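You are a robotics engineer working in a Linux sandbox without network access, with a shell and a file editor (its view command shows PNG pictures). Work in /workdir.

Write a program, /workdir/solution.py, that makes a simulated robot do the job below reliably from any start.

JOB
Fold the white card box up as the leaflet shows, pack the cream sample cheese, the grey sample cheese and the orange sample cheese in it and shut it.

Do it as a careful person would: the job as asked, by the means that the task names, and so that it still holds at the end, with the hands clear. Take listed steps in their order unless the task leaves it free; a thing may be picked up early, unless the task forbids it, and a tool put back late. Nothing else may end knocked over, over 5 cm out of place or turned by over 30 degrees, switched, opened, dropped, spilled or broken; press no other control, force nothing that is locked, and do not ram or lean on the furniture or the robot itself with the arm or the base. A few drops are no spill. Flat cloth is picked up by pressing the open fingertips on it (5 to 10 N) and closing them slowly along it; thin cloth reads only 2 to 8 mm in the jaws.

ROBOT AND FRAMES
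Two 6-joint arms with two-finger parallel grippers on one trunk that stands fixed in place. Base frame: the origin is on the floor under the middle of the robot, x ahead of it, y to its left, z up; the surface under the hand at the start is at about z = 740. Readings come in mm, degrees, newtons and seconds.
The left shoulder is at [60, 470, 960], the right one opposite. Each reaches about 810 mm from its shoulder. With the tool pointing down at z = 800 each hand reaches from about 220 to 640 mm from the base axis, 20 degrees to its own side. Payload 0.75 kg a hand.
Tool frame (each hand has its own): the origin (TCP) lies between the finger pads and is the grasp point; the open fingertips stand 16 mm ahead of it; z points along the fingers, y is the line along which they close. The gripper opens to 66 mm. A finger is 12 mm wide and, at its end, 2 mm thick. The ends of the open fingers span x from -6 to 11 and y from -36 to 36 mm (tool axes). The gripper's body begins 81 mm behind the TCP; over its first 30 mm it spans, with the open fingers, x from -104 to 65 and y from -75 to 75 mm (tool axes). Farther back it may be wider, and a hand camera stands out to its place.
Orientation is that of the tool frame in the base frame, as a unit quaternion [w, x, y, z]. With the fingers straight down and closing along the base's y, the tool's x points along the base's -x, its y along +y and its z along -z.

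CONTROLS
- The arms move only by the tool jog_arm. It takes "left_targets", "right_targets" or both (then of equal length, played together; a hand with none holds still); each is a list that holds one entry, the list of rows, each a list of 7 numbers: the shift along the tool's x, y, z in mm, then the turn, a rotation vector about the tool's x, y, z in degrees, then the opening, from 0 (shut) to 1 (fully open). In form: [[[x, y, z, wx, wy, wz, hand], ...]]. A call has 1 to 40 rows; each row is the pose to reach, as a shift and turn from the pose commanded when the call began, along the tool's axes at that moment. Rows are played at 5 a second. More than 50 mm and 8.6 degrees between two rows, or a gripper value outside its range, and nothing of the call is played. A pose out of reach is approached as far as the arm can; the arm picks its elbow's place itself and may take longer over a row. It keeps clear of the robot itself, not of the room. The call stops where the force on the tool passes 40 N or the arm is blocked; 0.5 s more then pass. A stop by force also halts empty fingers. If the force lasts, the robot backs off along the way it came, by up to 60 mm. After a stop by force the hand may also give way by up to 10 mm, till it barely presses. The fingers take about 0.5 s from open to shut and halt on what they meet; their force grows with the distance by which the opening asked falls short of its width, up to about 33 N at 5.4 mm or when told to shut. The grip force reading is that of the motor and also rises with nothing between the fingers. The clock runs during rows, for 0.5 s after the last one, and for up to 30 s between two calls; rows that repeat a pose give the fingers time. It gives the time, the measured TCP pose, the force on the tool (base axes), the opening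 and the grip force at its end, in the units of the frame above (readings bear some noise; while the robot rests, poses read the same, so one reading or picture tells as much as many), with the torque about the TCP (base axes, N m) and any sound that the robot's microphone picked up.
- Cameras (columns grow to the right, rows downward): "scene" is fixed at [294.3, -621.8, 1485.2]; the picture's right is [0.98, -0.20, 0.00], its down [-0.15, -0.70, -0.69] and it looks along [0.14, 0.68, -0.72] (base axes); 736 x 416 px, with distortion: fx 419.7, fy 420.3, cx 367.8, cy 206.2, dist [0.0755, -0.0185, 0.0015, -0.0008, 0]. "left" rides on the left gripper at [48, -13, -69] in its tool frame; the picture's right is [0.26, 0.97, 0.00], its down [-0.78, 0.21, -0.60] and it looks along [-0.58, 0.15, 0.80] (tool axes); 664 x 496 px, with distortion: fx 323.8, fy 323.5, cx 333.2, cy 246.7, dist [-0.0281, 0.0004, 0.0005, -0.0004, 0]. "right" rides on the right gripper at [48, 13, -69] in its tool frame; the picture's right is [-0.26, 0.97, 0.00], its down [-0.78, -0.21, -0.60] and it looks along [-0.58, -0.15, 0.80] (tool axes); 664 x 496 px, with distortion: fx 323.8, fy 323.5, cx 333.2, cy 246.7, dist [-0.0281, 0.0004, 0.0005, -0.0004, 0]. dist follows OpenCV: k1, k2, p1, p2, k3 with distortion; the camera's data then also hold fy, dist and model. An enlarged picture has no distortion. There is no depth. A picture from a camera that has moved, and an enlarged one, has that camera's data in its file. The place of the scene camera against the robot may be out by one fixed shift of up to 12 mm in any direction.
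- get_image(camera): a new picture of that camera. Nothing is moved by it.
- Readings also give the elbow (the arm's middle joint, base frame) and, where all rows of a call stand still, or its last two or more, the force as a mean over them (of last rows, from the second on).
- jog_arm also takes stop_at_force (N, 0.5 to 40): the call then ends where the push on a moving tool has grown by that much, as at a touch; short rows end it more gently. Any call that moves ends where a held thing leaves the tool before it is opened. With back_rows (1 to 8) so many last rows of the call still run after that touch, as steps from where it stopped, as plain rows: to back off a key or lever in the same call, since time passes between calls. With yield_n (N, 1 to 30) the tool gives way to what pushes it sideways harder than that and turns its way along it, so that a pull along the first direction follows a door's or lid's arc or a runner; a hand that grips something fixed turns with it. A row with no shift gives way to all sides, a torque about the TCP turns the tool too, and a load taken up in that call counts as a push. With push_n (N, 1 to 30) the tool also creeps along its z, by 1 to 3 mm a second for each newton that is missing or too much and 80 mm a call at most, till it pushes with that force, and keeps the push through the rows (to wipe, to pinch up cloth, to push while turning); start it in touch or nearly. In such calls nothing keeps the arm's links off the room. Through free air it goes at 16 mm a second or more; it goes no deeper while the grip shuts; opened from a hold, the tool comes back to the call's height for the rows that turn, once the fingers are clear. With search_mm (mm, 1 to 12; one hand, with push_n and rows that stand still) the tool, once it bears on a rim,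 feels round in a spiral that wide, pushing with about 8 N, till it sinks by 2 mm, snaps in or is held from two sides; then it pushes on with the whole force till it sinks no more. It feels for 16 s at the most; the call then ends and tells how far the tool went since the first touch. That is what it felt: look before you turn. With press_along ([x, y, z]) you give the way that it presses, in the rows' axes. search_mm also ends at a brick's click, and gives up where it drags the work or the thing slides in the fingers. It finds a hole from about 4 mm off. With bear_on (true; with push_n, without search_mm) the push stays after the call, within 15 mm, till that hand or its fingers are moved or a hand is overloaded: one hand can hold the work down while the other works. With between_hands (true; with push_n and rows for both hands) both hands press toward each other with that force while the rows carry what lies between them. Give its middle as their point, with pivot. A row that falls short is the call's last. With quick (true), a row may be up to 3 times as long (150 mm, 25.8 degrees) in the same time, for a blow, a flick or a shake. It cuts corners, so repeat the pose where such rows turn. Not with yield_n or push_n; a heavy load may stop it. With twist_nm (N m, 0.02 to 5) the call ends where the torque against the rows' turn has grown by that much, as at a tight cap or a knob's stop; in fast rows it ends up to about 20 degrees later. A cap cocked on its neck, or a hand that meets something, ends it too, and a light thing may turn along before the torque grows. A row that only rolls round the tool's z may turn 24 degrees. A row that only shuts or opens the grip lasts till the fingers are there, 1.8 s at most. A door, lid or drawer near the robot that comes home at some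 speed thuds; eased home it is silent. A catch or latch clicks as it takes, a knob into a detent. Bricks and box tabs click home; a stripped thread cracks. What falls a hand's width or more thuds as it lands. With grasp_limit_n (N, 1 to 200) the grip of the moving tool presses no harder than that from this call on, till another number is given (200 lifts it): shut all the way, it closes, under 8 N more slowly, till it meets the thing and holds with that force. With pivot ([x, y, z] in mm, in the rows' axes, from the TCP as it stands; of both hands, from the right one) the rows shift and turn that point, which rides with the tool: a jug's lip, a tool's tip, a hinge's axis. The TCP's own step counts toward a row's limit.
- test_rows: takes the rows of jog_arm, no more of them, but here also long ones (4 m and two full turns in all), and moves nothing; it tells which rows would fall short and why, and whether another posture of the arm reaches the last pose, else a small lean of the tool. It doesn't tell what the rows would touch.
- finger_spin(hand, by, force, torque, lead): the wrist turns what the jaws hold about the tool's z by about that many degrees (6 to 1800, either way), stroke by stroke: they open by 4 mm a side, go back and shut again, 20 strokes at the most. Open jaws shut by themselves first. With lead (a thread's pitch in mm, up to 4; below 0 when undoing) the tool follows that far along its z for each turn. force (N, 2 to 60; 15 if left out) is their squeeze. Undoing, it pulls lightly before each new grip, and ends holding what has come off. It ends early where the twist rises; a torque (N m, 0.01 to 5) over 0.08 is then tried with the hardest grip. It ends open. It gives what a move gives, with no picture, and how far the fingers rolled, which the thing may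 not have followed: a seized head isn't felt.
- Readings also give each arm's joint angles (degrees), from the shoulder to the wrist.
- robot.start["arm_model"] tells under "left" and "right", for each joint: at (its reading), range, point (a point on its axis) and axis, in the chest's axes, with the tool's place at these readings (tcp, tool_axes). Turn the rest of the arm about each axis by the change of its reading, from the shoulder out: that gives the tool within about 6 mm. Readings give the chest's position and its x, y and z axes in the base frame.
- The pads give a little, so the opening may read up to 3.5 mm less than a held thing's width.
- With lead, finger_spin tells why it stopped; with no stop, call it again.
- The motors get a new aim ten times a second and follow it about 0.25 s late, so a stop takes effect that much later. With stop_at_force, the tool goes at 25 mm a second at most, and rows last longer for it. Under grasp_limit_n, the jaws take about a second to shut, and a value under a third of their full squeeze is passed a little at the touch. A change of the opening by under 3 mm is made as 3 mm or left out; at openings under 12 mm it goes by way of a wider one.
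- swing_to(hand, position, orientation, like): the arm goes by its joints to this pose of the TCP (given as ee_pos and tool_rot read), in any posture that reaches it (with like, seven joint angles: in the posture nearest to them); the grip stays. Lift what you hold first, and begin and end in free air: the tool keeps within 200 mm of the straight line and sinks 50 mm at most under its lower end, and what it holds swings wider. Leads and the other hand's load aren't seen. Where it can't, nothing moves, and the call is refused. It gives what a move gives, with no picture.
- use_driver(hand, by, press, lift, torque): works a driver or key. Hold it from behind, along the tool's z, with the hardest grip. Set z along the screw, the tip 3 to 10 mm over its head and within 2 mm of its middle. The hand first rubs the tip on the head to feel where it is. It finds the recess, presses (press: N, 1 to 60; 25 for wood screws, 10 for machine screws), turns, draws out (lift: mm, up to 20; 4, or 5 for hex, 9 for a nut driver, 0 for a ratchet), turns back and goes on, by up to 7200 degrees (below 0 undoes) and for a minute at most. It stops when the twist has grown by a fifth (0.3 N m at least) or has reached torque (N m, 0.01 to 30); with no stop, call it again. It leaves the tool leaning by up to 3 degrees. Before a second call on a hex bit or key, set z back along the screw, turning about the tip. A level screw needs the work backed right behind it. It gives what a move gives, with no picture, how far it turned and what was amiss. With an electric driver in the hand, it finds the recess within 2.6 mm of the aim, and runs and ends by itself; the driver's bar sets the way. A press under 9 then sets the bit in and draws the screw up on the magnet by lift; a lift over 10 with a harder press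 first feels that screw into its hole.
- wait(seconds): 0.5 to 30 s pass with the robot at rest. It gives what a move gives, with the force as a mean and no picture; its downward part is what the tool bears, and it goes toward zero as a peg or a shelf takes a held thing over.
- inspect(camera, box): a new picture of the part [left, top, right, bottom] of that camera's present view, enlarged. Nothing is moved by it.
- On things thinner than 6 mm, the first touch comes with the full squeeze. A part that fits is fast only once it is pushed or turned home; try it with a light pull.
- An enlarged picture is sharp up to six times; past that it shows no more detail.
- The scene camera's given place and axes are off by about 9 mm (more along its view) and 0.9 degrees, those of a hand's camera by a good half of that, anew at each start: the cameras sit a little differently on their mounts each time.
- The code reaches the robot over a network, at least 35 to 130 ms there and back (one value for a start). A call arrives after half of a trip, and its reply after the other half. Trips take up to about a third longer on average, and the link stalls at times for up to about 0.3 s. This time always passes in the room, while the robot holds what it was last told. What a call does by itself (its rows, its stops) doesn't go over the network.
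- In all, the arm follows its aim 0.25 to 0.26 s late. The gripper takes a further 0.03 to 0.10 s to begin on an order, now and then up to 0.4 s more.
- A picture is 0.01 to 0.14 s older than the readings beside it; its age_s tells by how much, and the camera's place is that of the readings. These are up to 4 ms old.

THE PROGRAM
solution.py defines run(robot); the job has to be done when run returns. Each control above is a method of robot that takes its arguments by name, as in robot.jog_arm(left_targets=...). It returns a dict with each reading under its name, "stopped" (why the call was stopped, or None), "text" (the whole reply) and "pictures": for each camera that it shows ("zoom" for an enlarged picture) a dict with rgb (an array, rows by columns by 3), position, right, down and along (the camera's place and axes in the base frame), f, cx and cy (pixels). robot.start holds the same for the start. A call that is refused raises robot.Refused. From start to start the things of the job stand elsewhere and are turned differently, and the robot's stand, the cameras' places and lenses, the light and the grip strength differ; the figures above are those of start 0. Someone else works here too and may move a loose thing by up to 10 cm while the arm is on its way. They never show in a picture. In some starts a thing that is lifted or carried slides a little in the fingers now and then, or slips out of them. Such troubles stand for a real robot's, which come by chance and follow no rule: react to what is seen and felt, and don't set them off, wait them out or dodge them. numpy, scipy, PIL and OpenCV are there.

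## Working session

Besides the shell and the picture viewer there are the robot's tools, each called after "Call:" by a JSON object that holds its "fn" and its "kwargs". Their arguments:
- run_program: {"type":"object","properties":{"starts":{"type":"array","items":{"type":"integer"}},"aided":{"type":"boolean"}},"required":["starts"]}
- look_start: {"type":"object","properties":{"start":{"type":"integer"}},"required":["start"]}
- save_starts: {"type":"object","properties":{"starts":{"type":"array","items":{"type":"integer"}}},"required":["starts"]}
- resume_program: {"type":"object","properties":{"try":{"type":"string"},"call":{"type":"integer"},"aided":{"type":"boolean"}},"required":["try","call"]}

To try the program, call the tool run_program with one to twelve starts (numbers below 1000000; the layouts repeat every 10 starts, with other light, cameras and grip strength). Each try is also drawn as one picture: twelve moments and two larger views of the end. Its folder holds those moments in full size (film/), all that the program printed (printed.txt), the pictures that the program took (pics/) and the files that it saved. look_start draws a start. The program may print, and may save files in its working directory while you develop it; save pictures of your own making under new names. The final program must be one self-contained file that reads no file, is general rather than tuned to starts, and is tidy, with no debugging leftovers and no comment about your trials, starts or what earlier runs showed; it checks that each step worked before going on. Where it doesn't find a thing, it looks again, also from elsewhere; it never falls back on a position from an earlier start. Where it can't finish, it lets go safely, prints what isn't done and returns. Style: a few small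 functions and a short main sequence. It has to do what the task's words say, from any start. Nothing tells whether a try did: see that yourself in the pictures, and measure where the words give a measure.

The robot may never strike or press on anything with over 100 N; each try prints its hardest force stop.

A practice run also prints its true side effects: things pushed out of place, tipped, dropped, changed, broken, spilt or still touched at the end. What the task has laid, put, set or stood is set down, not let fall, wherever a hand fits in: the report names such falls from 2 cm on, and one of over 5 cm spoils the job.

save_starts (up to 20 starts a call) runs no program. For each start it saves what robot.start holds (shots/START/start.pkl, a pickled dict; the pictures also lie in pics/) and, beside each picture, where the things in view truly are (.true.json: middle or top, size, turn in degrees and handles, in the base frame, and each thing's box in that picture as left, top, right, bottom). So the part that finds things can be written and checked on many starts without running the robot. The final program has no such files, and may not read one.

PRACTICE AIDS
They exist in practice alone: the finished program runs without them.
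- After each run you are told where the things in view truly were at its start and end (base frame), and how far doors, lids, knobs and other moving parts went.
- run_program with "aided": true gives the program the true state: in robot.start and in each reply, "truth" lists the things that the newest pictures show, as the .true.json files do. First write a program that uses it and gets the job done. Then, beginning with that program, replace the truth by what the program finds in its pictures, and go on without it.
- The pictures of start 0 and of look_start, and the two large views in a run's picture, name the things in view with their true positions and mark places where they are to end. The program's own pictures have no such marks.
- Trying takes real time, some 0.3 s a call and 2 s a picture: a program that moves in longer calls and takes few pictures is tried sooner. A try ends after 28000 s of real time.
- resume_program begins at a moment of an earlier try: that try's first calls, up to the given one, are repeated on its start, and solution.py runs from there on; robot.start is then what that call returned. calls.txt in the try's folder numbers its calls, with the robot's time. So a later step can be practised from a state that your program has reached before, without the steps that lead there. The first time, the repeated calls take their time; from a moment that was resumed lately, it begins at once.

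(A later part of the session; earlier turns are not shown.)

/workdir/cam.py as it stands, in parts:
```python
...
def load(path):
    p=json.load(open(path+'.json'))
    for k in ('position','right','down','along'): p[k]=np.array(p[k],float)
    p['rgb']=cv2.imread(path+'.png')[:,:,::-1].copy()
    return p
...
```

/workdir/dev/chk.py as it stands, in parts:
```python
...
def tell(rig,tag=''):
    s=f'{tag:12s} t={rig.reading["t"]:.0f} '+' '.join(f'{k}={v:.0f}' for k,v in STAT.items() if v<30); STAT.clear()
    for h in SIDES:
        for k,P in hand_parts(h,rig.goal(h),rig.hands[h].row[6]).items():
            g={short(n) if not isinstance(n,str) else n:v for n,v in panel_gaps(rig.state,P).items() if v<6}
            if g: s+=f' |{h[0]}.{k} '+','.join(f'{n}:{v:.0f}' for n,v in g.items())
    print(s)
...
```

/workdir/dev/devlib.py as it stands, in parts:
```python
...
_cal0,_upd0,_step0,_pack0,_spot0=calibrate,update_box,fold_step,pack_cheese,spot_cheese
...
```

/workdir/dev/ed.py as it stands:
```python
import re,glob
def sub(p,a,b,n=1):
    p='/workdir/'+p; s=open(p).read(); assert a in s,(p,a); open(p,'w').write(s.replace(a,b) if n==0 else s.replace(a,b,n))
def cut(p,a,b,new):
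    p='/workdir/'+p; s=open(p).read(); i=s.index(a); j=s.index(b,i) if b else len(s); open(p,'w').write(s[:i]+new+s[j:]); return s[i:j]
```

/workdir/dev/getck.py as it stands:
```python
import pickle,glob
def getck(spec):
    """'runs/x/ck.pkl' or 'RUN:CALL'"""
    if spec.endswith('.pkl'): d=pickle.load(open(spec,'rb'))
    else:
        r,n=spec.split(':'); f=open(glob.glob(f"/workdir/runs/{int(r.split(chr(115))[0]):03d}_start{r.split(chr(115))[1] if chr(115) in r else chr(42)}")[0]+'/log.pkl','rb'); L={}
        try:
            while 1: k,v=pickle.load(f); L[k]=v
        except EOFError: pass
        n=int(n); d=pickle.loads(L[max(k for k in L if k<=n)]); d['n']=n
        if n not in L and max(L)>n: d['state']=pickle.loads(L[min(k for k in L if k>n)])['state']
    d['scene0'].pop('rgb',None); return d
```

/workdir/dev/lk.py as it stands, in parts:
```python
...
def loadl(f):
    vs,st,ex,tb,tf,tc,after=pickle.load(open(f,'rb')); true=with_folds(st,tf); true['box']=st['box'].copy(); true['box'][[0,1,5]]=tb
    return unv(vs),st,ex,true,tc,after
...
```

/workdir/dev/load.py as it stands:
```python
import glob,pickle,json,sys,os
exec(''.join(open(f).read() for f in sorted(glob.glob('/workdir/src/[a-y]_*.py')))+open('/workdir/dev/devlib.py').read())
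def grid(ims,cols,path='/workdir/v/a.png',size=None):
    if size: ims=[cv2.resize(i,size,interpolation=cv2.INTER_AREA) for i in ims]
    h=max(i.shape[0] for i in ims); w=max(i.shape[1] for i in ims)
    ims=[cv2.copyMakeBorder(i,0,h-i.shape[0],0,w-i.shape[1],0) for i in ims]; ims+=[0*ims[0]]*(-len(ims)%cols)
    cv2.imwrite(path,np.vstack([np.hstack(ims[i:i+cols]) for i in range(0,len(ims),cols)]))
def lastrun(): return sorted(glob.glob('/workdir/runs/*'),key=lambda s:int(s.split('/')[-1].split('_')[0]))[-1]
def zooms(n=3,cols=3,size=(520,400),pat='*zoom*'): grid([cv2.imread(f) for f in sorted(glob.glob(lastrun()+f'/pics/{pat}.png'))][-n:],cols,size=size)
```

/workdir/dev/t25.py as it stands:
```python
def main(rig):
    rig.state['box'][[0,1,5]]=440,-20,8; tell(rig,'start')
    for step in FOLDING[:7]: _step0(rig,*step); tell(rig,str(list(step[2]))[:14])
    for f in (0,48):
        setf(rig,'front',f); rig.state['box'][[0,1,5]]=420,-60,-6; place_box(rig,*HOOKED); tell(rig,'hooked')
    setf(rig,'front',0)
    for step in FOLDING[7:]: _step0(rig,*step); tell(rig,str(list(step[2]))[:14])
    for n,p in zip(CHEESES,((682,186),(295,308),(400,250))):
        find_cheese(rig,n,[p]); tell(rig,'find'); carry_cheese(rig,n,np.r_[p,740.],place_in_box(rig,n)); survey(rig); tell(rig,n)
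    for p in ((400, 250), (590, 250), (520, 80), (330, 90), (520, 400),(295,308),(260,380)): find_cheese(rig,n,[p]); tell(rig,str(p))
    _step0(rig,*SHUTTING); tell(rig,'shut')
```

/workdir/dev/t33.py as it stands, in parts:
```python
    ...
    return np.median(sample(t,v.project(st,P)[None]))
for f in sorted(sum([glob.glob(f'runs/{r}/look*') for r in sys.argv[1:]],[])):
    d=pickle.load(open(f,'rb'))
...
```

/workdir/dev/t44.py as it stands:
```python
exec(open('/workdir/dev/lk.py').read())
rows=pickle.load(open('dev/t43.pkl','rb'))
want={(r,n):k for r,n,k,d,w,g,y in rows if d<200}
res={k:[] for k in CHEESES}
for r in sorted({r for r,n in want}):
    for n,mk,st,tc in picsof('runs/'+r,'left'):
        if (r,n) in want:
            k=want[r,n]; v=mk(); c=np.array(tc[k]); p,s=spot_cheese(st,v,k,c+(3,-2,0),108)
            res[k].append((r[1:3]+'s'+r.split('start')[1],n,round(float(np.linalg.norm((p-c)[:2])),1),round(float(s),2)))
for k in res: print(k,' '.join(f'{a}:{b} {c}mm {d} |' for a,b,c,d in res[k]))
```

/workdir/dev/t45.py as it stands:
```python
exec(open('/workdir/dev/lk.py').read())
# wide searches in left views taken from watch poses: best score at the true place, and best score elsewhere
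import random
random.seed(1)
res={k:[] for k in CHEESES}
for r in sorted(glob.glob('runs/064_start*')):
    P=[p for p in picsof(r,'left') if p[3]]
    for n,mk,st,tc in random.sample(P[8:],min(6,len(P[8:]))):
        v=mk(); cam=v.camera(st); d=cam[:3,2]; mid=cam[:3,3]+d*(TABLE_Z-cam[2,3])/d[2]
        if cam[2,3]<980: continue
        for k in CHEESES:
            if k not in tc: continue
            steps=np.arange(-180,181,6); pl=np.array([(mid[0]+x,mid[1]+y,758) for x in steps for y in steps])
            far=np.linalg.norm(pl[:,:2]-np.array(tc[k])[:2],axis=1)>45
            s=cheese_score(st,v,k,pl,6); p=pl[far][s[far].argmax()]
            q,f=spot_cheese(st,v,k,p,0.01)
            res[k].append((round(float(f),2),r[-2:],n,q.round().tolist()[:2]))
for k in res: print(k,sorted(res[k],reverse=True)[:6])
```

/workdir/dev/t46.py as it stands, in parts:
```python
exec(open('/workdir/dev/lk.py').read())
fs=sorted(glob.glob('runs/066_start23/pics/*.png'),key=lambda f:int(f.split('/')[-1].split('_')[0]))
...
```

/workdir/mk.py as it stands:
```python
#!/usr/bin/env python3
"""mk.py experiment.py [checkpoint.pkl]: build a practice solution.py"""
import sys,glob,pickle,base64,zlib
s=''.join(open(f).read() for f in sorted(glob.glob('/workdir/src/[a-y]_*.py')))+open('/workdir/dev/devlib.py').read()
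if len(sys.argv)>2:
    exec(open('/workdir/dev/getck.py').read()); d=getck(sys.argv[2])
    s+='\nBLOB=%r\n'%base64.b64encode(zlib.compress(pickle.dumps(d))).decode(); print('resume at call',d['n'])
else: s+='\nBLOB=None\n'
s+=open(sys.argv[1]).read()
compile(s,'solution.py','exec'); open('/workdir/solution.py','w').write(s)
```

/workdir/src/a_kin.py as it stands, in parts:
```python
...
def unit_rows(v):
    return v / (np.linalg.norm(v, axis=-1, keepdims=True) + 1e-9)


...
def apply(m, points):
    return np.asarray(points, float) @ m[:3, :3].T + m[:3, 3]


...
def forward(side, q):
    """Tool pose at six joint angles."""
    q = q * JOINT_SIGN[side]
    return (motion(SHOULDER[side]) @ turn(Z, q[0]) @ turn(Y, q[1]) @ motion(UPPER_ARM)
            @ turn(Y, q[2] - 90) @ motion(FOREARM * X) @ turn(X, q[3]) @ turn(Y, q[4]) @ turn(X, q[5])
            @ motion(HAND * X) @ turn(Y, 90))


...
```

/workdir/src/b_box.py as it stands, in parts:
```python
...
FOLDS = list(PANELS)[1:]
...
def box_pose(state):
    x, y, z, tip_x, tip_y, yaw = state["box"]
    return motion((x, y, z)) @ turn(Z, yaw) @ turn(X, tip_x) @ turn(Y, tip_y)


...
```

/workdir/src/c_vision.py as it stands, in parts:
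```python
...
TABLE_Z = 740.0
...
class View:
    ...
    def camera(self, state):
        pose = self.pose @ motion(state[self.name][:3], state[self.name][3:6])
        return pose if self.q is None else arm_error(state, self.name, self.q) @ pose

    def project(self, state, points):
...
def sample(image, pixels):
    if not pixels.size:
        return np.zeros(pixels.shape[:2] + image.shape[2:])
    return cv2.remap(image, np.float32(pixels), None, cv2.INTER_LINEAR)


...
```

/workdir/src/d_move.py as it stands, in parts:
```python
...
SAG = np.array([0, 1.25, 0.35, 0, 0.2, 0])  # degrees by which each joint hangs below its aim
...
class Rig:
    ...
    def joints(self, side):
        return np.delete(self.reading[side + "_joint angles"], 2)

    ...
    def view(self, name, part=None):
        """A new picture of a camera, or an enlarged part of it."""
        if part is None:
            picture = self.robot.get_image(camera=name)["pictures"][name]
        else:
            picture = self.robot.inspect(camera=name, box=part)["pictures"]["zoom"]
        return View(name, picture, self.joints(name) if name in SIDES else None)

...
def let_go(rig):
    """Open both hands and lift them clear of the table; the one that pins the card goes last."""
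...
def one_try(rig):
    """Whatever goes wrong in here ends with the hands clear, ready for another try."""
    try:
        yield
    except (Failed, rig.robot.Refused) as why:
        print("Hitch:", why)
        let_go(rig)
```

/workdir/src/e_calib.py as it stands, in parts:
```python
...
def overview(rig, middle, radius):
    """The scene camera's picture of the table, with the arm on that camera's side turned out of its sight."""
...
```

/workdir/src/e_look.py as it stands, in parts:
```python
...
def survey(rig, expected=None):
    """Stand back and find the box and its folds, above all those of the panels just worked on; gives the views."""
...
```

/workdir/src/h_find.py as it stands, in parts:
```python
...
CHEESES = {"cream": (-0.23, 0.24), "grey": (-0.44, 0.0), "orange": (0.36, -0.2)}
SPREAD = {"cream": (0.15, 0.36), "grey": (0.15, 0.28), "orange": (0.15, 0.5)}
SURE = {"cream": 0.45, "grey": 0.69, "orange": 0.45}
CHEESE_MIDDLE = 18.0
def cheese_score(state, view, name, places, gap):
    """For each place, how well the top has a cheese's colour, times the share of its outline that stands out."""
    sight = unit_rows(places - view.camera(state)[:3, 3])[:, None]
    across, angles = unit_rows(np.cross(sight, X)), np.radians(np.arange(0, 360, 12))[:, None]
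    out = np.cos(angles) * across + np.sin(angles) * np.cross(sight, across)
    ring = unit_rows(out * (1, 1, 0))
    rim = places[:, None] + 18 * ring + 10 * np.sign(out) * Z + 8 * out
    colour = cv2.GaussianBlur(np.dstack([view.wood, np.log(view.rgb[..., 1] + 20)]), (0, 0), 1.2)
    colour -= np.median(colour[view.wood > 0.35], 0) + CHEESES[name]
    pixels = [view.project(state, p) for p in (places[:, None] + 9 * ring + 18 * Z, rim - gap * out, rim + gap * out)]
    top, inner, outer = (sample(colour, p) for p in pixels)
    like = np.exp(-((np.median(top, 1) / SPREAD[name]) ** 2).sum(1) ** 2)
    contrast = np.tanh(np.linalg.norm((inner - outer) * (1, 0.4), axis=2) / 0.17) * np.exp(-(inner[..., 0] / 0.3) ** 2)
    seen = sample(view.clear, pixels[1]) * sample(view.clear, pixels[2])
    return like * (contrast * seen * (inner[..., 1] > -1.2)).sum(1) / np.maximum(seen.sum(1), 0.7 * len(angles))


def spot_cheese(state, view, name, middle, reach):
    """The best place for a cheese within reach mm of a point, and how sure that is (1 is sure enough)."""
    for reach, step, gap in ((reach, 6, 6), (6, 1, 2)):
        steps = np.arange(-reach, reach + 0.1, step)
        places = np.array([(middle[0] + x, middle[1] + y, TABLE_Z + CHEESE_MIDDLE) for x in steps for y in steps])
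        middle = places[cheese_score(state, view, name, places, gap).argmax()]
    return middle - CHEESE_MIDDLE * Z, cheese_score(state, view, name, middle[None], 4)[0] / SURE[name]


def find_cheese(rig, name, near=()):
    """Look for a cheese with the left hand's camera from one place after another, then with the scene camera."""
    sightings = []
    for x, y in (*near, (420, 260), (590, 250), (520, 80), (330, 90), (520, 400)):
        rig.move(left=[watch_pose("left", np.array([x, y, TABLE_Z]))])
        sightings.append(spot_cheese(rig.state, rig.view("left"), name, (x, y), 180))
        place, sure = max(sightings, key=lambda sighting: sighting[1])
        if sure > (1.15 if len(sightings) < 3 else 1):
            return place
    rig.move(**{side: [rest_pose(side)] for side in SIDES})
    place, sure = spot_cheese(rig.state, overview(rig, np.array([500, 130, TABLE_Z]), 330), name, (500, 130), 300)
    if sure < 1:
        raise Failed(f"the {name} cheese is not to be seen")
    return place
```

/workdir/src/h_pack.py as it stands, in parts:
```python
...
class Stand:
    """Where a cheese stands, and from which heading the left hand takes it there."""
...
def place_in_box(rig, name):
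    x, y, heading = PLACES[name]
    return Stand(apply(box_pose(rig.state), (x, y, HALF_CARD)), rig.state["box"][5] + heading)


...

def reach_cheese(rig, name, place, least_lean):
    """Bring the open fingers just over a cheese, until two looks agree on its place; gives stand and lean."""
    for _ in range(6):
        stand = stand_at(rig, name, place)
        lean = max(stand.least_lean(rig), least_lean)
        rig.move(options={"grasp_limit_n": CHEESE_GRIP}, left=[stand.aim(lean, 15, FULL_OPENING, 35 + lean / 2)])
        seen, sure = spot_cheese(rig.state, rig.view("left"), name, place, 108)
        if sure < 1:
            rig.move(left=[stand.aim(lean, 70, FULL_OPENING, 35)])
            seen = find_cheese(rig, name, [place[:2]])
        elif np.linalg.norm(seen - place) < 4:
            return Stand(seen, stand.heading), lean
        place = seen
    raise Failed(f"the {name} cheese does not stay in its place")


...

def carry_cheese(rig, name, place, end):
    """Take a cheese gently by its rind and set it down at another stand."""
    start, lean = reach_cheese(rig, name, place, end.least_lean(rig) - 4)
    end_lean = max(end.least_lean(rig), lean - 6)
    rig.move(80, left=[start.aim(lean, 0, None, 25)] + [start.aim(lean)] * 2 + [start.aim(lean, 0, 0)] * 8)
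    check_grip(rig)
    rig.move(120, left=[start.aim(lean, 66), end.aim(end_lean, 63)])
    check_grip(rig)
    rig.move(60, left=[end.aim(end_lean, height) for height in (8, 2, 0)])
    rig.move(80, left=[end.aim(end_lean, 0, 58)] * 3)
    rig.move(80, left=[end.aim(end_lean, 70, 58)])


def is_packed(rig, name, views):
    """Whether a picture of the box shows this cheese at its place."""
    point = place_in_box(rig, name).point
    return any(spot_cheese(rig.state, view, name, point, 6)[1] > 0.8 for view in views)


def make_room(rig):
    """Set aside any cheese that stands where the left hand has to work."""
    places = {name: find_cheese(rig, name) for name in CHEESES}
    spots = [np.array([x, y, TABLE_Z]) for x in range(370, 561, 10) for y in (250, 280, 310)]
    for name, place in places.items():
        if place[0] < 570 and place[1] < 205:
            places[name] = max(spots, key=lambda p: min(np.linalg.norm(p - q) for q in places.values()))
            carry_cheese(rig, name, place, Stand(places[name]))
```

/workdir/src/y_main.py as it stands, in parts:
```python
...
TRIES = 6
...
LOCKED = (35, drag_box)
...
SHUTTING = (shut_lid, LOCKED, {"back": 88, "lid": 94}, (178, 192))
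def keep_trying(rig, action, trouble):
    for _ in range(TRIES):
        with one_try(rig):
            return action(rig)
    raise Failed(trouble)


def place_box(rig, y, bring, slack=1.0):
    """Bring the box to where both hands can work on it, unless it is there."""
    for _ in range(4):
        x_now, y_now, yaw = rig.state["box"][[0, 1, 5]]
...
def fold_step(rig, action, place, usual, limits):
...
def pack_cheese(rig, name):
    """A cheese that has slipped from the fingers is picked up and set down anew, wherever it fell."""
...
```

View /workdir/v/a.png

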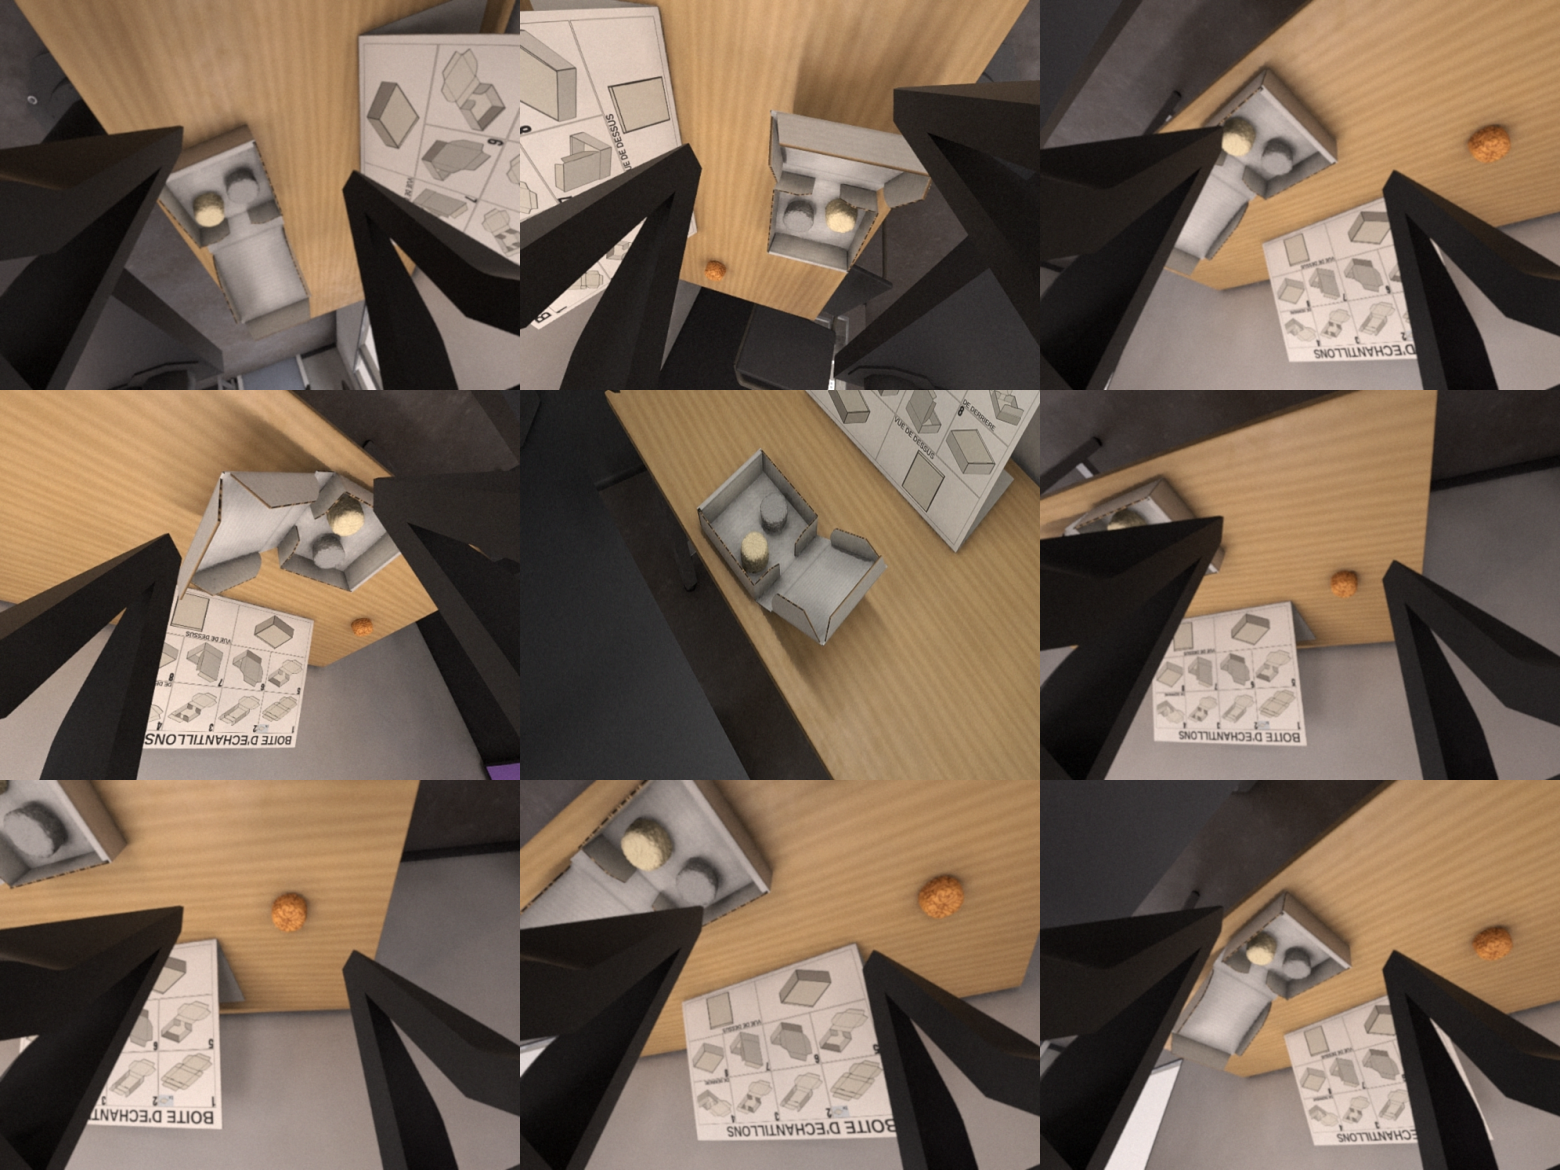

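```bash
cd /workdir && cat > dev/t47.py <<'EOF'
exec(open('/workdir/dev/lk.py').read())
def multi(st,vs,k,mid,reach,top=3):
    def sc(pl,gap): return np.sort([cheese_score(st,v,k,pl,gap) for v in vs],0)[-top:].mean(0)
    for reach,step,gap in ((reach,6,6),(6,1,2)):
        steps=np.arange(-reach,reach+.1,step); pl=np.array([(mid[0]+x,mid[1]+y,TABLE_Z+18) for x in steps for y in steps]); mid=pl[sc(pl,gap).argmax()]
    return mid-18*Z,sc(mid[None],4)[0]/SURE[k]
R={(k,t):[] for k in CHEESES for t in (0,1)}
for f in sorted(sum([glob.glob(f'runs/{r}/look*') for r in sys.argv[1:]],[])):
    d=pickle.load(open(f,'rb'))
    if d[6]['folds'][FOLDS.index('back')]<20 or d[6]['folds'][FOLDS.index('lid')]>20 or len(d[0])<5: continue
    vs,st,ex,true,tc,after=loadl(f); tag=f[6:].replace('_start','s').replace('/look_',':')[:-4]
    for k in CHEESES:
        if k not in tc: continue
        c=np.array(tc[k]); there=int(abs(apply(np.linalg.inv(box_pose(after)),c)[:2]).max()<75)
        if there and c[2]>765: continue
        p,s=multi(after,vs,k,after['box'][:3],54)
        R[k,there].append((round(float(s),2),round(float(np.linalg.norm((p-c)[:2]))) if there else 0,tag))
for (k,t),L in R.items():
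    L.sort(reverse=not t); print(k,t,len(L),L[:7],'maxerr',max(L,key=lambda x:x[1]) if L else 0)
EOF
time python3 dev/t47.py '061*' '064*' '066*'
```

```text
cream 0 17 [(0.12, 0, '64s22:517'), (0.12, 0, '61s5:533'), (0.11, 0, '61s3:504'), (0.08, 0, '64s25:621'), (0.08, 0, '61s1:491'), (0.07, 0, '64s28:491'), (0.06, 0, '64s23:528')] maxerr (0.12, 0, '64s22:517')
cream 1 68 [(1.52, 3, '64s26:591'), (1.55, 2, '61s19:587'), (1.56, 0, '64s21:680'), (1.58, 1, '61s1:552'), (1.58, 1, '64s25:700'), (1.58, 8, '61s18:596'), (1.59, 6, '64s27:609')] maxerr (1.7, 10, '64s22:595')
grey 0 36 [(0.64, 0, '61s2:535'), (0.63, 0, '61s10:563'), (0.62, 0, '64s22:536'), (0.62, 0, '61s3:525'), (0.61, 0, '64s26:551'), (0.61, 0, '64s21:635'), (0.61, 0, '61s14:666')] maxerr (0.64, 0, '61s2:535')
grey 1 43 [(0.65, 22, '61s18:596'), (0.73, 101, '61s14:704'), (0.75, 65, '64s22:616'), (0.81, 6, '66s23:626'), (0.81, 6, '66s23:684'), (0.81, 10, '64s22:555'), (0.82, 6, '61s18:559')] maxerr (0.73, 101, '61s14:704')
orange 0 69 [(0.0, 0, '66s23:784'), (0.0, 0, '66s23:755'), (0.0, 0, '66s23:713'), (0.0, 0, '66s23:684'), (0.0, 0, '66s23:655'), (0.0, 0, '66s23:626'), (0.0, 0, '66s23:571')] maxerr (0.0, 0, '66s23:784')
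orange 1 16 [(1.43, 6, '61s3:565'), (1.48, 8, '64s27:609'), (1.51, 4, '64s25:700'), (1.56, 7, '64s28:550'), (1.59, 7, '64s24:651'), (1.62, 3, '64s26:591'), (1.63, 8, '61s14:704')] maxerr (1.83, 13, '64s22:616')
real	0m59.936s
user	0m57.651s
sys	0m1.012s
```

```bash
cd /workdir && cat > dev/t48.py <<'EOF'
exec(open('/workdir/dev/lk.py').read())
def parts(state, view, name, places, gap):
    sight = unit_rows(places - view.camera(state)[:3, 3])[:, None]
    across, angles = unit_rows(np.cross(sight, X)), np.radians(np.arange(0, 360, 12))[:, None]
    out = np.cos(angles) * across + np.sin(angles) * np.cross(sight, across)
    ring = unit_rows(out * (1, 1, 0))
    rim = places[:, None] + 18 * ring + 10 * np.sign(out) * Z + 8 * out
    colour = cv2.GaussianBlur(np.dstack([view.wood, np.log(view.rgb[..., 1] + 20)]), (0, 0), 1.2)
    colour -= np.median(colour[view.wood > 0.35], 0) + CHEESES[name]
    pixels = [view.project(state, p) for p in (places[:, None] + 9 * ring + 18 * Z, rim - gap * out, rim + gap * out)]
    top, inner, outer = (sample(colour, p) for p in pixels)
    seen = sample(view.clear, pixels[1]) * sample(view.clear, pixels[2])
    return [a.astype(np.float16) for a in (np.median(top,1),inner,outer,seen)]
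D=[]
for f in sorted(sum([glob.glob(f'runs/{r}/look*') for r in sys.argv[1:]],[])):
    d=pickle.load(open(f,'rb'))
    if d[6]['folds'][FOLDS.index('back')]<20 or d[6]['folds'][FOLDS.index('lid')]>20 or len(d[0])<5: continue
    vs,st,ex,true,tc,after=loadl(f); tag=f[6:].replace('_start','s').replace('/look_',':')[:-4]
    inb=lambda k: k in tc and abs(apply(np.linalg.inv(box_pose(after)),np.array(tc[k]))[:2]).max()<75
    if inb('orange') or 'grey' not in tc or (inb('grey') and tc['grey'][2]>765): continue
    steps=np.arange(-54,55,3); pl=np.array([(after['box'][0]+x,after['box'][1]+y,758) for x in steps for y in steps])
    D.append((tag,inb('grey'),np.linalg.norm(pl[:,:2]-np.array(tc['grey'])[:2],axis=1),[parts(after,v,'grey',pl,4) for v in vs]))
pickle.dump(D,open('/tmp/t48.pkl','wb'))
EOF
python3 dev/t48.py '061*' '064*' '066*'; cat > dev/t49.py <<'EOF'
import pickle,numpy as np
D=pickle.load(open('/tmp/t48.pkl','rb'))
def sc(P,up,down,spread):
    top,inner,outer,seen=[a.astype(np.float32) for a in P]
    like=np.exp(-((top/(0.15,spread))**2).sum(1)**2); d=inner-outer
    c=np.tanh(np.hypot(d[...,0],np.where(d[...,1]>0,up,down)*d[...,1])/.17)*np.exp(-(inner[...,0]/.3)**2)
    return like*(c*seen*(inner[...,1]>-1.2)).sum(1)/np.maximum(seen.sum(1),21)
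for up,down,sp in ((.4,.4,.28),(0,.4,.28),(0,.7,.28),(0,1,.28),(0,1.5,.28),(0,1,.22),(0,1,.36)):
    o={}
    for t in (1,3):
        T=[];F=[]
        for tag,there,dist,Ps in D:
            s=np.sort([sc(P,up,down,sp) for P in Ps],0)[-t:].mean(0)
            if there: T.append(s[dist<14].max())
            F.append(s[dist>30].max())
        o[t]='true min %.2f med %.2f | false max %.2f med %.2f'%(min(T),np.median(T),max(F),np.median(F))
    print(up,down,sp,o)
EOF
python3 dev/t49.py
```

```text
0.4 0.4 0.28 {1: 'true min 0.65 med 0.77 | false max 0.60 med 0.51', 3: 'true min 0.57 med 0.65 | false max 0.46 med 0.39'}
0 0.4 0.28 {1: 'true min 0.45 med 0.55 | false max 0.50 med 0.40', 3: 'true min 0.38 med 0.47 | false max 0.37 med 0.32'}
0 0.7 0.28 {1: 'true min 0.52 med 0.64 | false max 0.52 med 0.44', 3: 'true min 0.47 med 0.57 | false max 0.40 med 0.34'}
0 1 0.28 {1: 'true min 0.56 med 0.68 | false max 0.56 med 0.47', 3: 'true min 0.51 med 0.63 | false max 0.45 med 0.37'}
0 1.5 0.28 {1: 'true min 0.60 med 0.77 | false max 0.62 med 0.53', 3: 'true min 0.54 med 0.67 | false max 0.52 med 0.41'}
0 1 0.22 {1: 'true min 0.55 med 0.67 | false max 0.54 med 0.47', 3: 'true min 0.50 med 0.63 | false max 0.45 med 0.37'}
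0 1 0.36 {1: 'true min 0.56 med 0.69 | false max 0.59 med 0.48', 3: 'true min 0.51 med 0.63 | false max 0.46 med 0.37'}
```

```bash
cd /workdir && sed -i 's/for up,down,sp in .*/for up,down,sp in ((.4,.4,.28),(.6,.6,.28),(.8,.8,.28),(.3,.6,.28),(.6,.3,.28),(.3,.3,.28),(.4,.4,.2)):/' dev/t49.py && python3 dev/t49.py; cat > dev/t50.py <<'EOF'
exec(open('/workdir/dev/lk.py').read())
fs=sorted(glob.glob('runs/066_start23/pics/*.png'),key=lambda f:int(f.split('/')[-1].split('_')[0]))
ims=[]
for f,(x,y) in (('617_left',(308,236)),('621_right',(418,205)),('623_zoom',None),('632_left',(226,132)),('630_left',(50,68)),('620_left',(302,200))):
    im=cv2.imread(f'runs/066_start23/pics/{f}.png') if 1 else 0
    ims.append(im[max(y-60,0):y+60,max(x-80,0):x+80])
EOF
echo
```

```text
0.4 0.4 0.28 {1: 'true min 0.65 med 0.77 | false max 0.60 med 0.51', 3: 'true min 0.57 med 0.65 | false max 0.46 med 0.39'}
0.6 0.6 0.28 {1: 'true min 0.77 med 0.87 | false max 0.66 med 0.58', 3: 'true min 0.67 med 0.76 | false max 0.53 med 0.47'}
0.8 0.8 0.28 {1: 'true min 0.83 med 0.90 | false max 0.75 med 0.63', 3: 'true min 0.74 med 0.81 | false max 0.60 med 0.52'}
0.3 0.6 0.28 {1: 'true min 0.67 med 0.78 | false max 0.57 med 0.50', 3: 'true min 0.59 med 0.68 | false max 0.44 med 0.38'}
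0.6 0.3 0.28 {1: 'true min 0.65 med 0.75 | false max 0.65 med 0.57', 3: 'true min 0.54 med 0.64 | false max 0.52 med 0.44'}
0.3 0.3 0.28 {1: 'true min 0.55 med 0.68 | false max 0.56 med 0.47', 3: 'true min 0.48 med 0.56 | false max 0.42 med 0.36'}
0.4 0.4 0.2 {1: 'true min 0.62 med 0.74 | false max 0.60 med 0.50', 3: 'true min 0.56 med 0.64 | false max 0.44 med 0.37'}
```

```bash
cd /workdir && python3 - <<'EOF'
exec(open('dev/ed.py').read())
f='src/h_find.py'
sub(f,'SURE = {"cream": 0.45, "grey": 0.69, "orange": 0.45}','SURE = {"cream": 0.55, "grey": 0.72, "orange": 0.5}')
sub(f,'* (1, 0.4), axis=2)','* (1, 0.6), axis=2)')
sub(f,'''def spot_cheese(state, view, name, middle, reach):
    """The best place for a cheese within reach mm of a point, and how sure that is (1 is sure enough)."""
''','''def spot_cheese(state, views, name, middle, reach):
    """The best place for a cheese within reach mm of a point, and how sure the three best views make it (1 is sure)."""
    def score(places, gap):
        return np.sort([cheese_score(state, view, name, places, gap) for view in views], 0)[-3:].mean(0) / SURE[name]

''')
sub(f,'''places[cheese_score(state, view, name, places, gap).argmax()]
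    return middle - CHEESE_MIDDLE * Z, cheese_score(state, view, name, middle[None], 4)[0] / SURE[name]''','''places[score(places, gap).argmax()]
    return middle - CHEESE_MIDDLE * Z, score(middle[None], 4)[0]''')
sub(f,'spot_cheese(rig.state, rig.view("left"), name, (x, y), 180)','spot_cheese(rig.state, [rig.view("left")], name, (x, y), 180)')
sub(f,'''    place, sure = spot_cheese(rig.state, overview(rig, np.array([500, 130, TABLE_Z]), 330), name, (500, 130), 300)
''','''    middle = np.array([500, 130, TABLE_Z])
    place, sure = spot_cheese(rig.state, [overview(rig, middle, 330)], name, middle, 300)
''')
f='src/h_pack.py'
sub(f,'''rig.view("left"), name, place, 108)
        if sure < 1:''','''[rig.view("left")], name, place, 108)
        if sure < 0.9:''')
cut(f,'def is_packed','def make_room','''def find_in_box(rig, name):
    """Where the box holds this cheese, or None."""
    views = survey(rig)
    place, sure = spot_cheese(rig.state, views, name, rig.state["box"], 54)
    return place if sure > 0.82 else None


''') if 0 else None
s=open(f).read(); a=s.index('def is_packed'); b=s.index('def make_room')
s=s[:a]+'''def find_in_box(rig, name):
    """Where the box holds this cheese, or None."""
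    views = survey(rig)
    place, sure = spot_cheese(rig.state, views, name, rig.state["box"], 54)
    return place if sure > 0.82 else None


'''+s[b:]; open(f,'w').write(s)
f='src/y_main.py'
sub(f,'''    for _ in range(TRIES):
        set_down = False
        with one_try(rig):
            place_box(rig, *LOCKED, 2)
            carry_cheese(rig, name, find_cheese(rig, name), place_in_box(rig, name))
            set_down = True
        if is_packed(rig, name, survey(rig)) and set_down:
            return
''','''    place = None
    for _ in range(TRIES):
        set_down = False
        with one_try(rig):
            if place is None:
                place_box(rig, *LOCKED, 2)
                place = find_cheese(rig, name)
            carry_cheese(rig, name, place, place_in_box(rig, name))
            set_down = True
        place = find_in_box(rig, name)
        if set_down and place is not None and np.linalg.norm(place - place_in_box(rig, name).point) < 15:
            return
''')
EOF
sed -i 's/spot_cheese(st,v,k/spot_cheese(st,[v],k/' dev/t44.py dev/t45.py
sed -i 's/p,s=multi(after,vs,k,after\[.box.\]\[:3\],54)/p,s=spot_cheese(after,vs,k,after["box"],54); e=np.linalg.norm((p-place_in_box(type("R",(),{"state":after}),k).point)[:2])/; s/round(float(np.linalg.norm((p-c)\[:2\]))) if there/round(float(e)) if there/' dev/t47.py
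sed -i "s/        if k not in tc: continue/        if k not in tc or (k=='grey' and 'orange' in tc and tc['orange'][1]<120): continue/" dev/t47.py
python3 dev/t44.py | python3 -c "
import sys,re
for l in sys.stdin: print(l.split()[0],sorted(float(x) for x in re.findall(r'mm ([\d.]+)',l)))"; python3 dev/t45.py; python3 dev/t47.py '061*' '064*' '066*'
```

```text
cream [1.25, 1.29, 1.41, 1.52, 1.54, 1.55, 1.55, 1.6, 1.6, 1.61, 1.61, 1.62, 1.64, 1.65, 1.66, 1.67]
grey [1.27, 1.29, 1.3, 1.3, 1.31, 1.32, 1.32, 1.33, 1.33, 1.34, 1.34, 1.34, 1.35, 1.35, 1.35, 1.35, 1.36, 1.36, 1.36]
orange [0.15, 0.28, 0.39, 0.45, 0.49, 0.49, 0.53, 0.53, 0.56, 0.59, 0.61, 0.67, 0.7, 0.73, 0.73, 0.85, 1.77, 1.83, 1.83, 1.84, 1.84, 1.84, 1.85, 1.85, 1.86, 1.86, 1.86, 1.87, 1.87, 1.87, 1.87, 1.88, 1.88, 1.88, 1.88, 1.88, 1.88, 1.88, 1.88, 1.89, 1.89, 1.89, 1.89, 1.89, 1.89, 1.9, 1.9, 1.9, 1.9, 1.9, 1.91, 1.91, 1.91, 1.91, 1.92, 1.92, 1.92, 1.92, 1.93, 1.93]
cream [(0.73, '28', 376, [636.0, 57.0]), (0.72, '28', 44, [445.0, -105.0]), (0.67, '28', 483, [652.0, 47.0]), (0.64, '27', 498, [439.0, 243.0]), (0.64, '25', 623, [693.0, 177.0]), (0.63, '27', 517, [438.0, 243.0])]
grey [(0.84, '27', 529, [431.0, 72.0]), (0.83, '22', 590, [432.0, 69.0]), (0.82, '24', 449, [453.0, -41.0]), (0.81, '23', 680, [430.0, 2.0]), (0.77, '29', 596, [430.0, 70.0]), (0.75, '24', 230, [447.0, -163.0])]
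orange [(0.37, '25', 623, [518.0, 287.0]), (0.36, '27', 517, [544.0, 311.0]), (0.33, '22', 519, [563.0, 264.0]), (0.31, '27', 498, [544.0, 301.0]), (0.0, '29', 596, [566.0, 185.0]), (0.0, '29', 552, [611.0, 144.0])]
cream 0 17 [(0.12, 0, '64s22:517'), (0.12, 0, '61s5:533'), (0.1, 0, '61s3:504'), (0.08, 0, '61s1:491'), (0.07, 0, '64s28:491'), (0.06, 0, '64s25:621'), (0.06, 0, '61s2:516')] maxerr (0.12, 0, '64s22:517')
cream 1 68 [(1.32, 2, '61s19:587'), (1.32, 5, '64s26:591'), (1.33, 4, '64s21:680'), (1.35, 4, '61s18:596'), (1.36, 6, '61s1:552'), (1.37, 1, '64s25:700'), (1.37, 7, '64s27:609')] maxerr (1.47, 8, '64s28:550')
grey 0 36 [(0.7, 0, '61s2:535'), (0.7, 0, '61s10:563'), (0.69, 0, '61s3:525'), (0.68, 0, '64s22:536'), (0.68, 0, '61s14:666'), (0.67, 0, '64s26:551'), (0.67, 0, '64s23:549')] maxerr (0.7, 0, '61s2:535')
grey 1 27 [(0.92, 26, '66s23:626'), (0.92, 26, '66s23:684'), (0.93, 1, '64s22:555'), (0.93, 3, '61s18:559'), (0.93, 26, '66s23:655'), (0.93, 26, '66s23:755'), (0.95, 26, '66s23:571')] maxerr (0.92, 26, '66s23:626')
orange 0 69 [(0.0, 0, '66s23:784'), (0.0, 0, '66s23:755'), (0.0, 0, '66s23:713'), (0.0, 0, '66s23:684'), (0.0, 0, '66s23:655'), (0.0, 0, '66s23:626'), (0.0, 0, '66s23:571')] maxerr (0.0, 0, '66s23:784')
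orange 1 16 [(1.29, 2, '61s3:565'), (1.33, 1, '64s27:609'), (1.36, 2, '64s25:700'), (1.41, 5, '64s28:550'), (1.43, 3, '64s24:651'), (1.46, 4, '64s26:591'), (1.47, 8, '61s14:704')] maxerr (1.47, 8, '61s14:704')
```

```bash
cd /workdir && cat > dev/r1.py <<'EOF'
def main(rig):
    rig.hands['left'].command=forward('left',rig.joints('left')-SAG)
    let_go(rig); tell(rig,'let go')
    place=find_in_box(rig,'grey'); print(place)
    with one_try(rig): carry_cheese(rig,'grey',place,place_in_box(rig,'grey'))
    print(find_in_box(rig,'grey'),place_in_box(rig,'grey').point)
    pack_cheese(rig,'orange')
    fold_step(rig,*SHUTTING)
def spot_cheese(*a):
    r=_spot0(*a); print('   spot',a[2],len(a[1]),r[0][:2],'%.2f'%r[1]); return r
EOF
./mk.py dev/r1.py 64s23:555
```

```text
resume at call 555
```

Call:
{"fn": "resume_program", "kwargs": {"try": "064_start23", "call": 555, "aided": true}}

```text
start 23: the program ran to its end; ended at 1396 s after 155 calls; force stops 0; side effects: sample grey was dropped, not set down; grey sample cheese was let fall 5 cm into its place; picture: runs/067_start23/film.png
truly, at the start (base frame, mm): white card box middle [489.0, -54.0, 741.0], turned 177.0 degrees; cream sample cheese middle [584.0, 215.0, 759.0], turned 175.0 degrees; white card box inside top [489.0, -56.0, 743.0], turned 177.0 degrees; grey sample cheese middle [468.0, 230.0, 758.0], turned -5.0 degrees; orange sample cheese middle [588.0, 322.0, 757.0], turned 119.0 degrees; white card box right side middle [388.0, -49.0, 741.0], turned to -0.0 degrees (shut 90.0, open 0.0); white card box right back ear middle [382.0, -154.0, 741.0], turned to 0.0 degrees (shut 90.0, open 0.0); white card box back wall middle [483.0, -160.0, 741.0], turned to -0.0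 degrees (shut 90.0, open 0.0); white card box right front ear middle [394.0, 59.0, 741.0], turned to -0.0 degrees (shut 90.0, open 0.0); white card box right lid wing middle [387.0, -259.0, 741.0], turned to 0.0 degrees (shut 90.0, open 0.0); white card box front wall middle [495.0, 52.0, 741.0], turned to -0.0 degrees (shut 90.0, open 0.0); white card box lid middle [478.0, -261.0, 741.0], turned to 0.0 degrees (shut 90.0, open 0.0); white card box wall top middle [496.0, 80.0, 741.0], turned to -0.0 degrees (shut 90.0, open 0.0); white card box left side middle [590.0, -60.0, 741.0], turned to -0.0 degrees (shut 90.0, open 0.0); white card box inner wall middle [498.0, 107.0, 741.0], turned to 0.0 degrees (shut 90.0, open 0.0); white card box left back ear middle [584.0, -165.0, 741.0], turned to 0.0 degrees (shut 90.0, open 0.0)
truly, at the end (base frame, mm): white card box wall top middle [388.0, 112.0, 791.0], turned to 83.3 degrees (shut 90.0, open 0.0); white card box front wall middle [388.0, 115.0, 766.0], turned to 89.5 degrees (shut 90.0, open 0.0); white card box inner wall middle [388.0, 108.0, 767.0], turned to 95.9 degrees (shut 90.0, open 0.0); white card box lid flap middle [388.0, 104.0, 764.0], turned to 85.0 degrees (shut 90.0, open 0.0); white card box right side middle [318.0, 28.0, 766.0], turned to 89.7 degrees (shut 90.0, open 0.0); white card box right lid wing middle [324.0, 23.0, 768.0], turned to 93.3 degrees (shut 90.0, open 0.0); white card box lid middle [395.0, 27.0, 787.0], turned to 94.7 degrees (shut 90.0, open 0.0); white card box left lid wing middle [464.0, 35.0, 768.0], turned to 98.0 degrees (shut 90.0, open 0.0); white card box left side middle [470.0, 40.0, 766.0], turned to 89.7 degrees (shut 90.0, open 0.0); white card box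 right back ear middle [351.0, -48.0, 766.0], turned to 90.0 degrees (shut 90.0, open 0.0); white card box back wall middle [401.0, -49.0, 766.0], turned to 87.7 degrees (shut 90.0, open 0.0)
truly, parts that move: white card box right side turns from 90 (shut) to 0 (open) degrees: -0 at the start, -0 to 89.7 on the way, 89.7 at the end; white card box right back ear turns from 90 (shut) to 0 (open) degrees: 0 at the start, 0 to 90.9 on the way, 90 at the end; white card box back wall turns from 90 (shut) to 0 (open) degrees: -0 at the start, -0 to 90.5 on the way, 87.7 at the end; white card box right front ear turns from 90 (shut) to 0 (open) degrees: -0 at the start, -0 to 89.6 on the way, 89.6 at the end; white card box right lid wing turns from 90 (shut) to 0 (open) degrees: 0 at the start, 0 to 93.4 on the way, 93.3 at the end; white card box front wall turns from 90 (shut) to 0 (open) degrees: -0 at the start, -0 to 90.5 on the way, 89.5 at the end; white card box lid turns from 90 (shut) to 0 (open) degrees: 0 at the start, -0.1 to 94.7 on the way, 94.7 at the end; white card box wall top turns from 90 (shut) to 0 (open) degrees: -0 at the start, -0 to 83.3 on the way, 83.3 at the end
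[560] let go t=1155 394,35,4 s+=89 be+=90 rim=82 inner=97 front=90 back=40 be-=87 s-=89 w+=98 w-=93
   spot grey 5 [433.99  33.04] 0.95
[433.99  33.04 740.  ]
   spot grey 1 [377.99 125.04] 0.48
   spot grey 1 [440.99   9.04] 0.96
   spot grey 1 [346.  78.] 0.62
   spot grey 1 [454.  64.] 0.55
   spot grey 1 [448.  75.] 0.78
   spot grey 1 [438.  25.] 1.13
   spot grey 1 [411. 127.] 0.63
   spot grey 1 [438.  18.] 0.89
   spot grey 1 [345.  76.] 0.68
   spot grey 1 [454.  64.] 0.62
   spot grey 1 [437.  75.] 0.86
   spot grey 1 [437.  25.] 1.12
   spot grey 1 [408. 127.] 0.62
   spot grey 1 [439.  17.] 0.91
   spot grey 1 [345.  77.] 0.69
   spot grey 1 [449.  76.] 0.45
   spot grey 1 [437.  75.] 0.85
   spot grey 1 [437.  25.] 1.11
   spot grey 1 [408. 127.] 0.60
   spot grey 1 [438.  18.] 0.91
   spot grey 1 [345.  80.] 0.63
   spot grey 1 [454.  64.] 0.59
   spot grey 1 [456.  77.] 0.75
   spot grey 1 [438.  24.] 1.12
   spot grey 1 [415. 128.] 0.63
   spot grey 1 [438.  18.] 0.90
   spot grey 1 [344.  80.] 0.59
   spot grey 1 [454.  64.] 0.57
   spot grey 1 [437.  76.] 0.84
   spot grey 1 [440.  23.] 1.12
   spot grey 1 [415. 127.] 0.63
   spot grey 1 [439.  17.] 0.91
   spot grey 1 [344.  80.] 0.62
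   spot grey 1 [454.  64.] 0.60
   spot grey 1 [441.  23.] 0.86
   spot grey 1 [437.  25.] 1.12
Hitch: the grey cheese does not stay in its place
   spot grey 5 [434.22  32.74] 0.96
[434.22  32.74 740.  ] [432.25   7.18 743.  ]
   spot orange 1 [596. 321.] 1.82
   spot orange 1 [592. 320.] 1.90
   spot orange 1 [592. 320.] 1.89
   spot orange 5 [398.05  53.86] 1.37
[686] orange [-5. 28. 18.]; [710] 399,34,5 back=85/88 lid=98/95;
```

```bash
cd /workdir && cat > dev/t46.py <<'EOF'
exec(open('/workdir/dev/lk.py').read())
fs=sorted(glob.glob('runs/067_start23/pics/*.png'),key=lambda f:int(f.split('/')[-1].split('_')[0]))
fs=[f for f in fs if '/000_' not in f]
grid([cv2.imread(f) for f in (fs[5],fs[6],fs[10],fs[11])],2,size=(664,496))
EOF
python3 dev/t46.py
```

```text
(no output)
```

View /workdir/v/a.png

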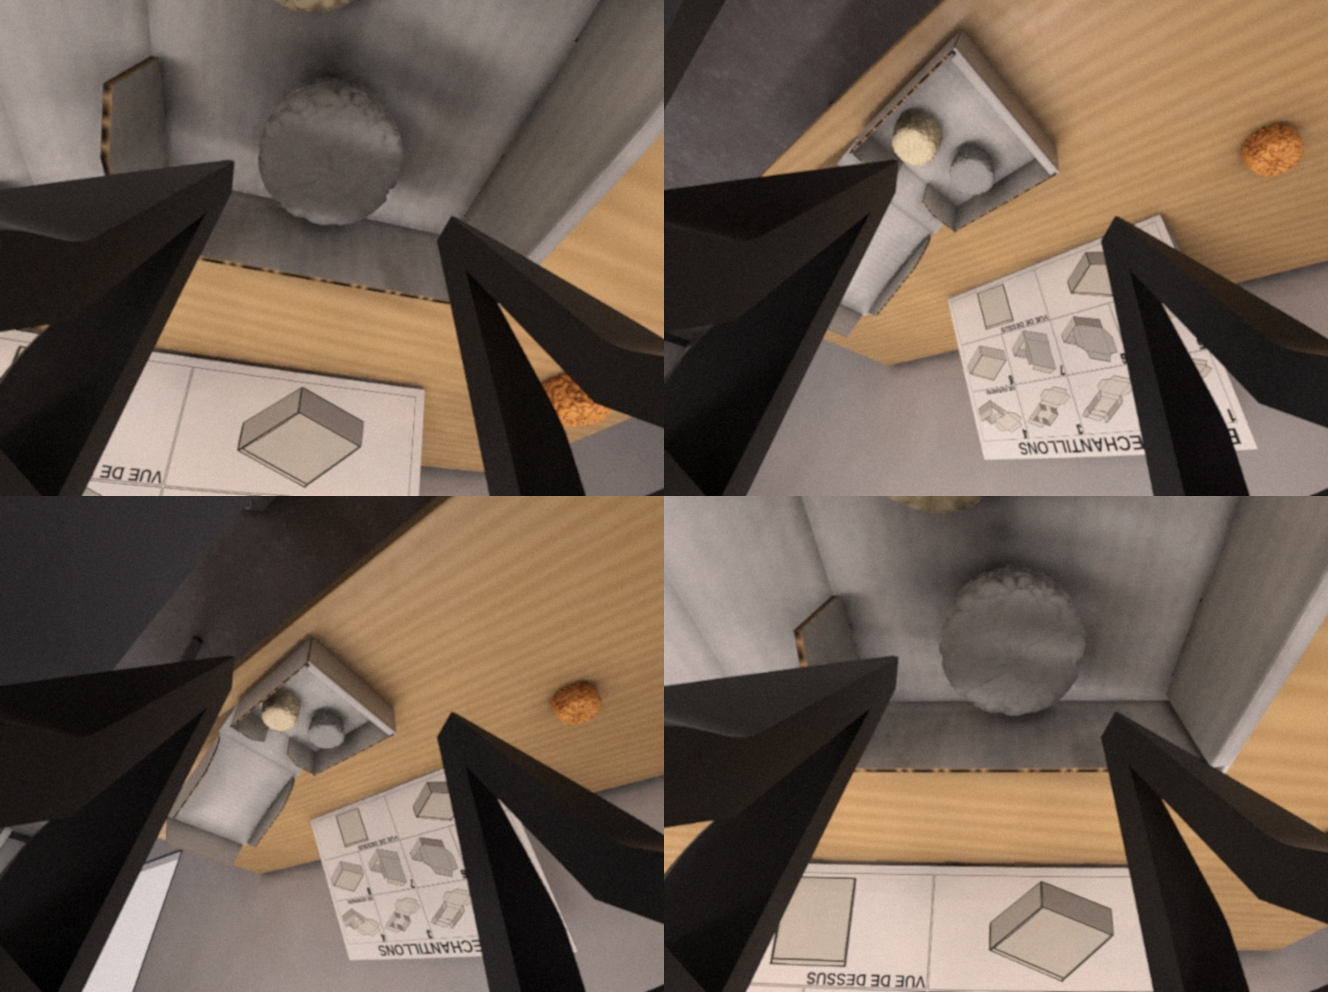

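```bash
cd /workdir && python3 - <<'EOF'
exec(open('dev/ed.py').read())
f='src/h_pack.py'
sub(f,'''def reach_cheese(rig, name, place, least_lean):
    """Bring the open fingers just over a cheese, until two looks agree on its place; gives stand and lean."""
''','''def reach_cheese(rig, name, known, least_lean):
    """Bring the open fingers just over a cheese, at a known place or where two looks agree; gives stand and lean."""
    place = find_cheese(rig, name) if known is None else known
''')
sub(f,'''        seen, sure = spot_cheese(rig.state, [rig.view("left")], name, place, 108)
        if sure < 0.9:''','''        if known is not None:
            return stand, lean
        seen, sure = spot_cheese(rig.state, [rig.view("left")], name, place, 108)
        if sure < 1:''')
sub(f,'def carry_cheese(rig, name, place, end):','def carry_cheese(rig, name, end, known=None):')
sub(f,'reach_cheese(rig, name, place, end.least','reach_cheese(rig, name, known, end.least')
sub(f,'carry_cheese(rig, name, place, Stand(places[name]))','carry_cheese(rig, name, Stand(places[name]))')
f='src/y_main.py'
sub(f,'''                place_box(rig, *LOCKED, 2)
                place = find_cheese(rig, name)
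            carry_cheese(rig, name, place, place_in_box(rig, name))
''','''                place_box(rig, *LOCKED, 2)
            carry_cheese(rig, name, place_in_box(rig, name), place)
''')
sub('dev/r1.py',"carry_cheese(rig,'grey',place,place_in_box(rig,'grey'))","carry_cheese(rig,'grey',place_in_box(rig,'grey'),place)")
sub('dev/t25.py',"carry_cheese(rig,n,np.r_[p,740.],place_in_box(rig,n))","carry_cheese(rig,n,place_in_box(rig,n),np.r_[p,740.])")
EOF
./mk.py dev/r1.py 64s23:555
```

```text
resume at call 555
```

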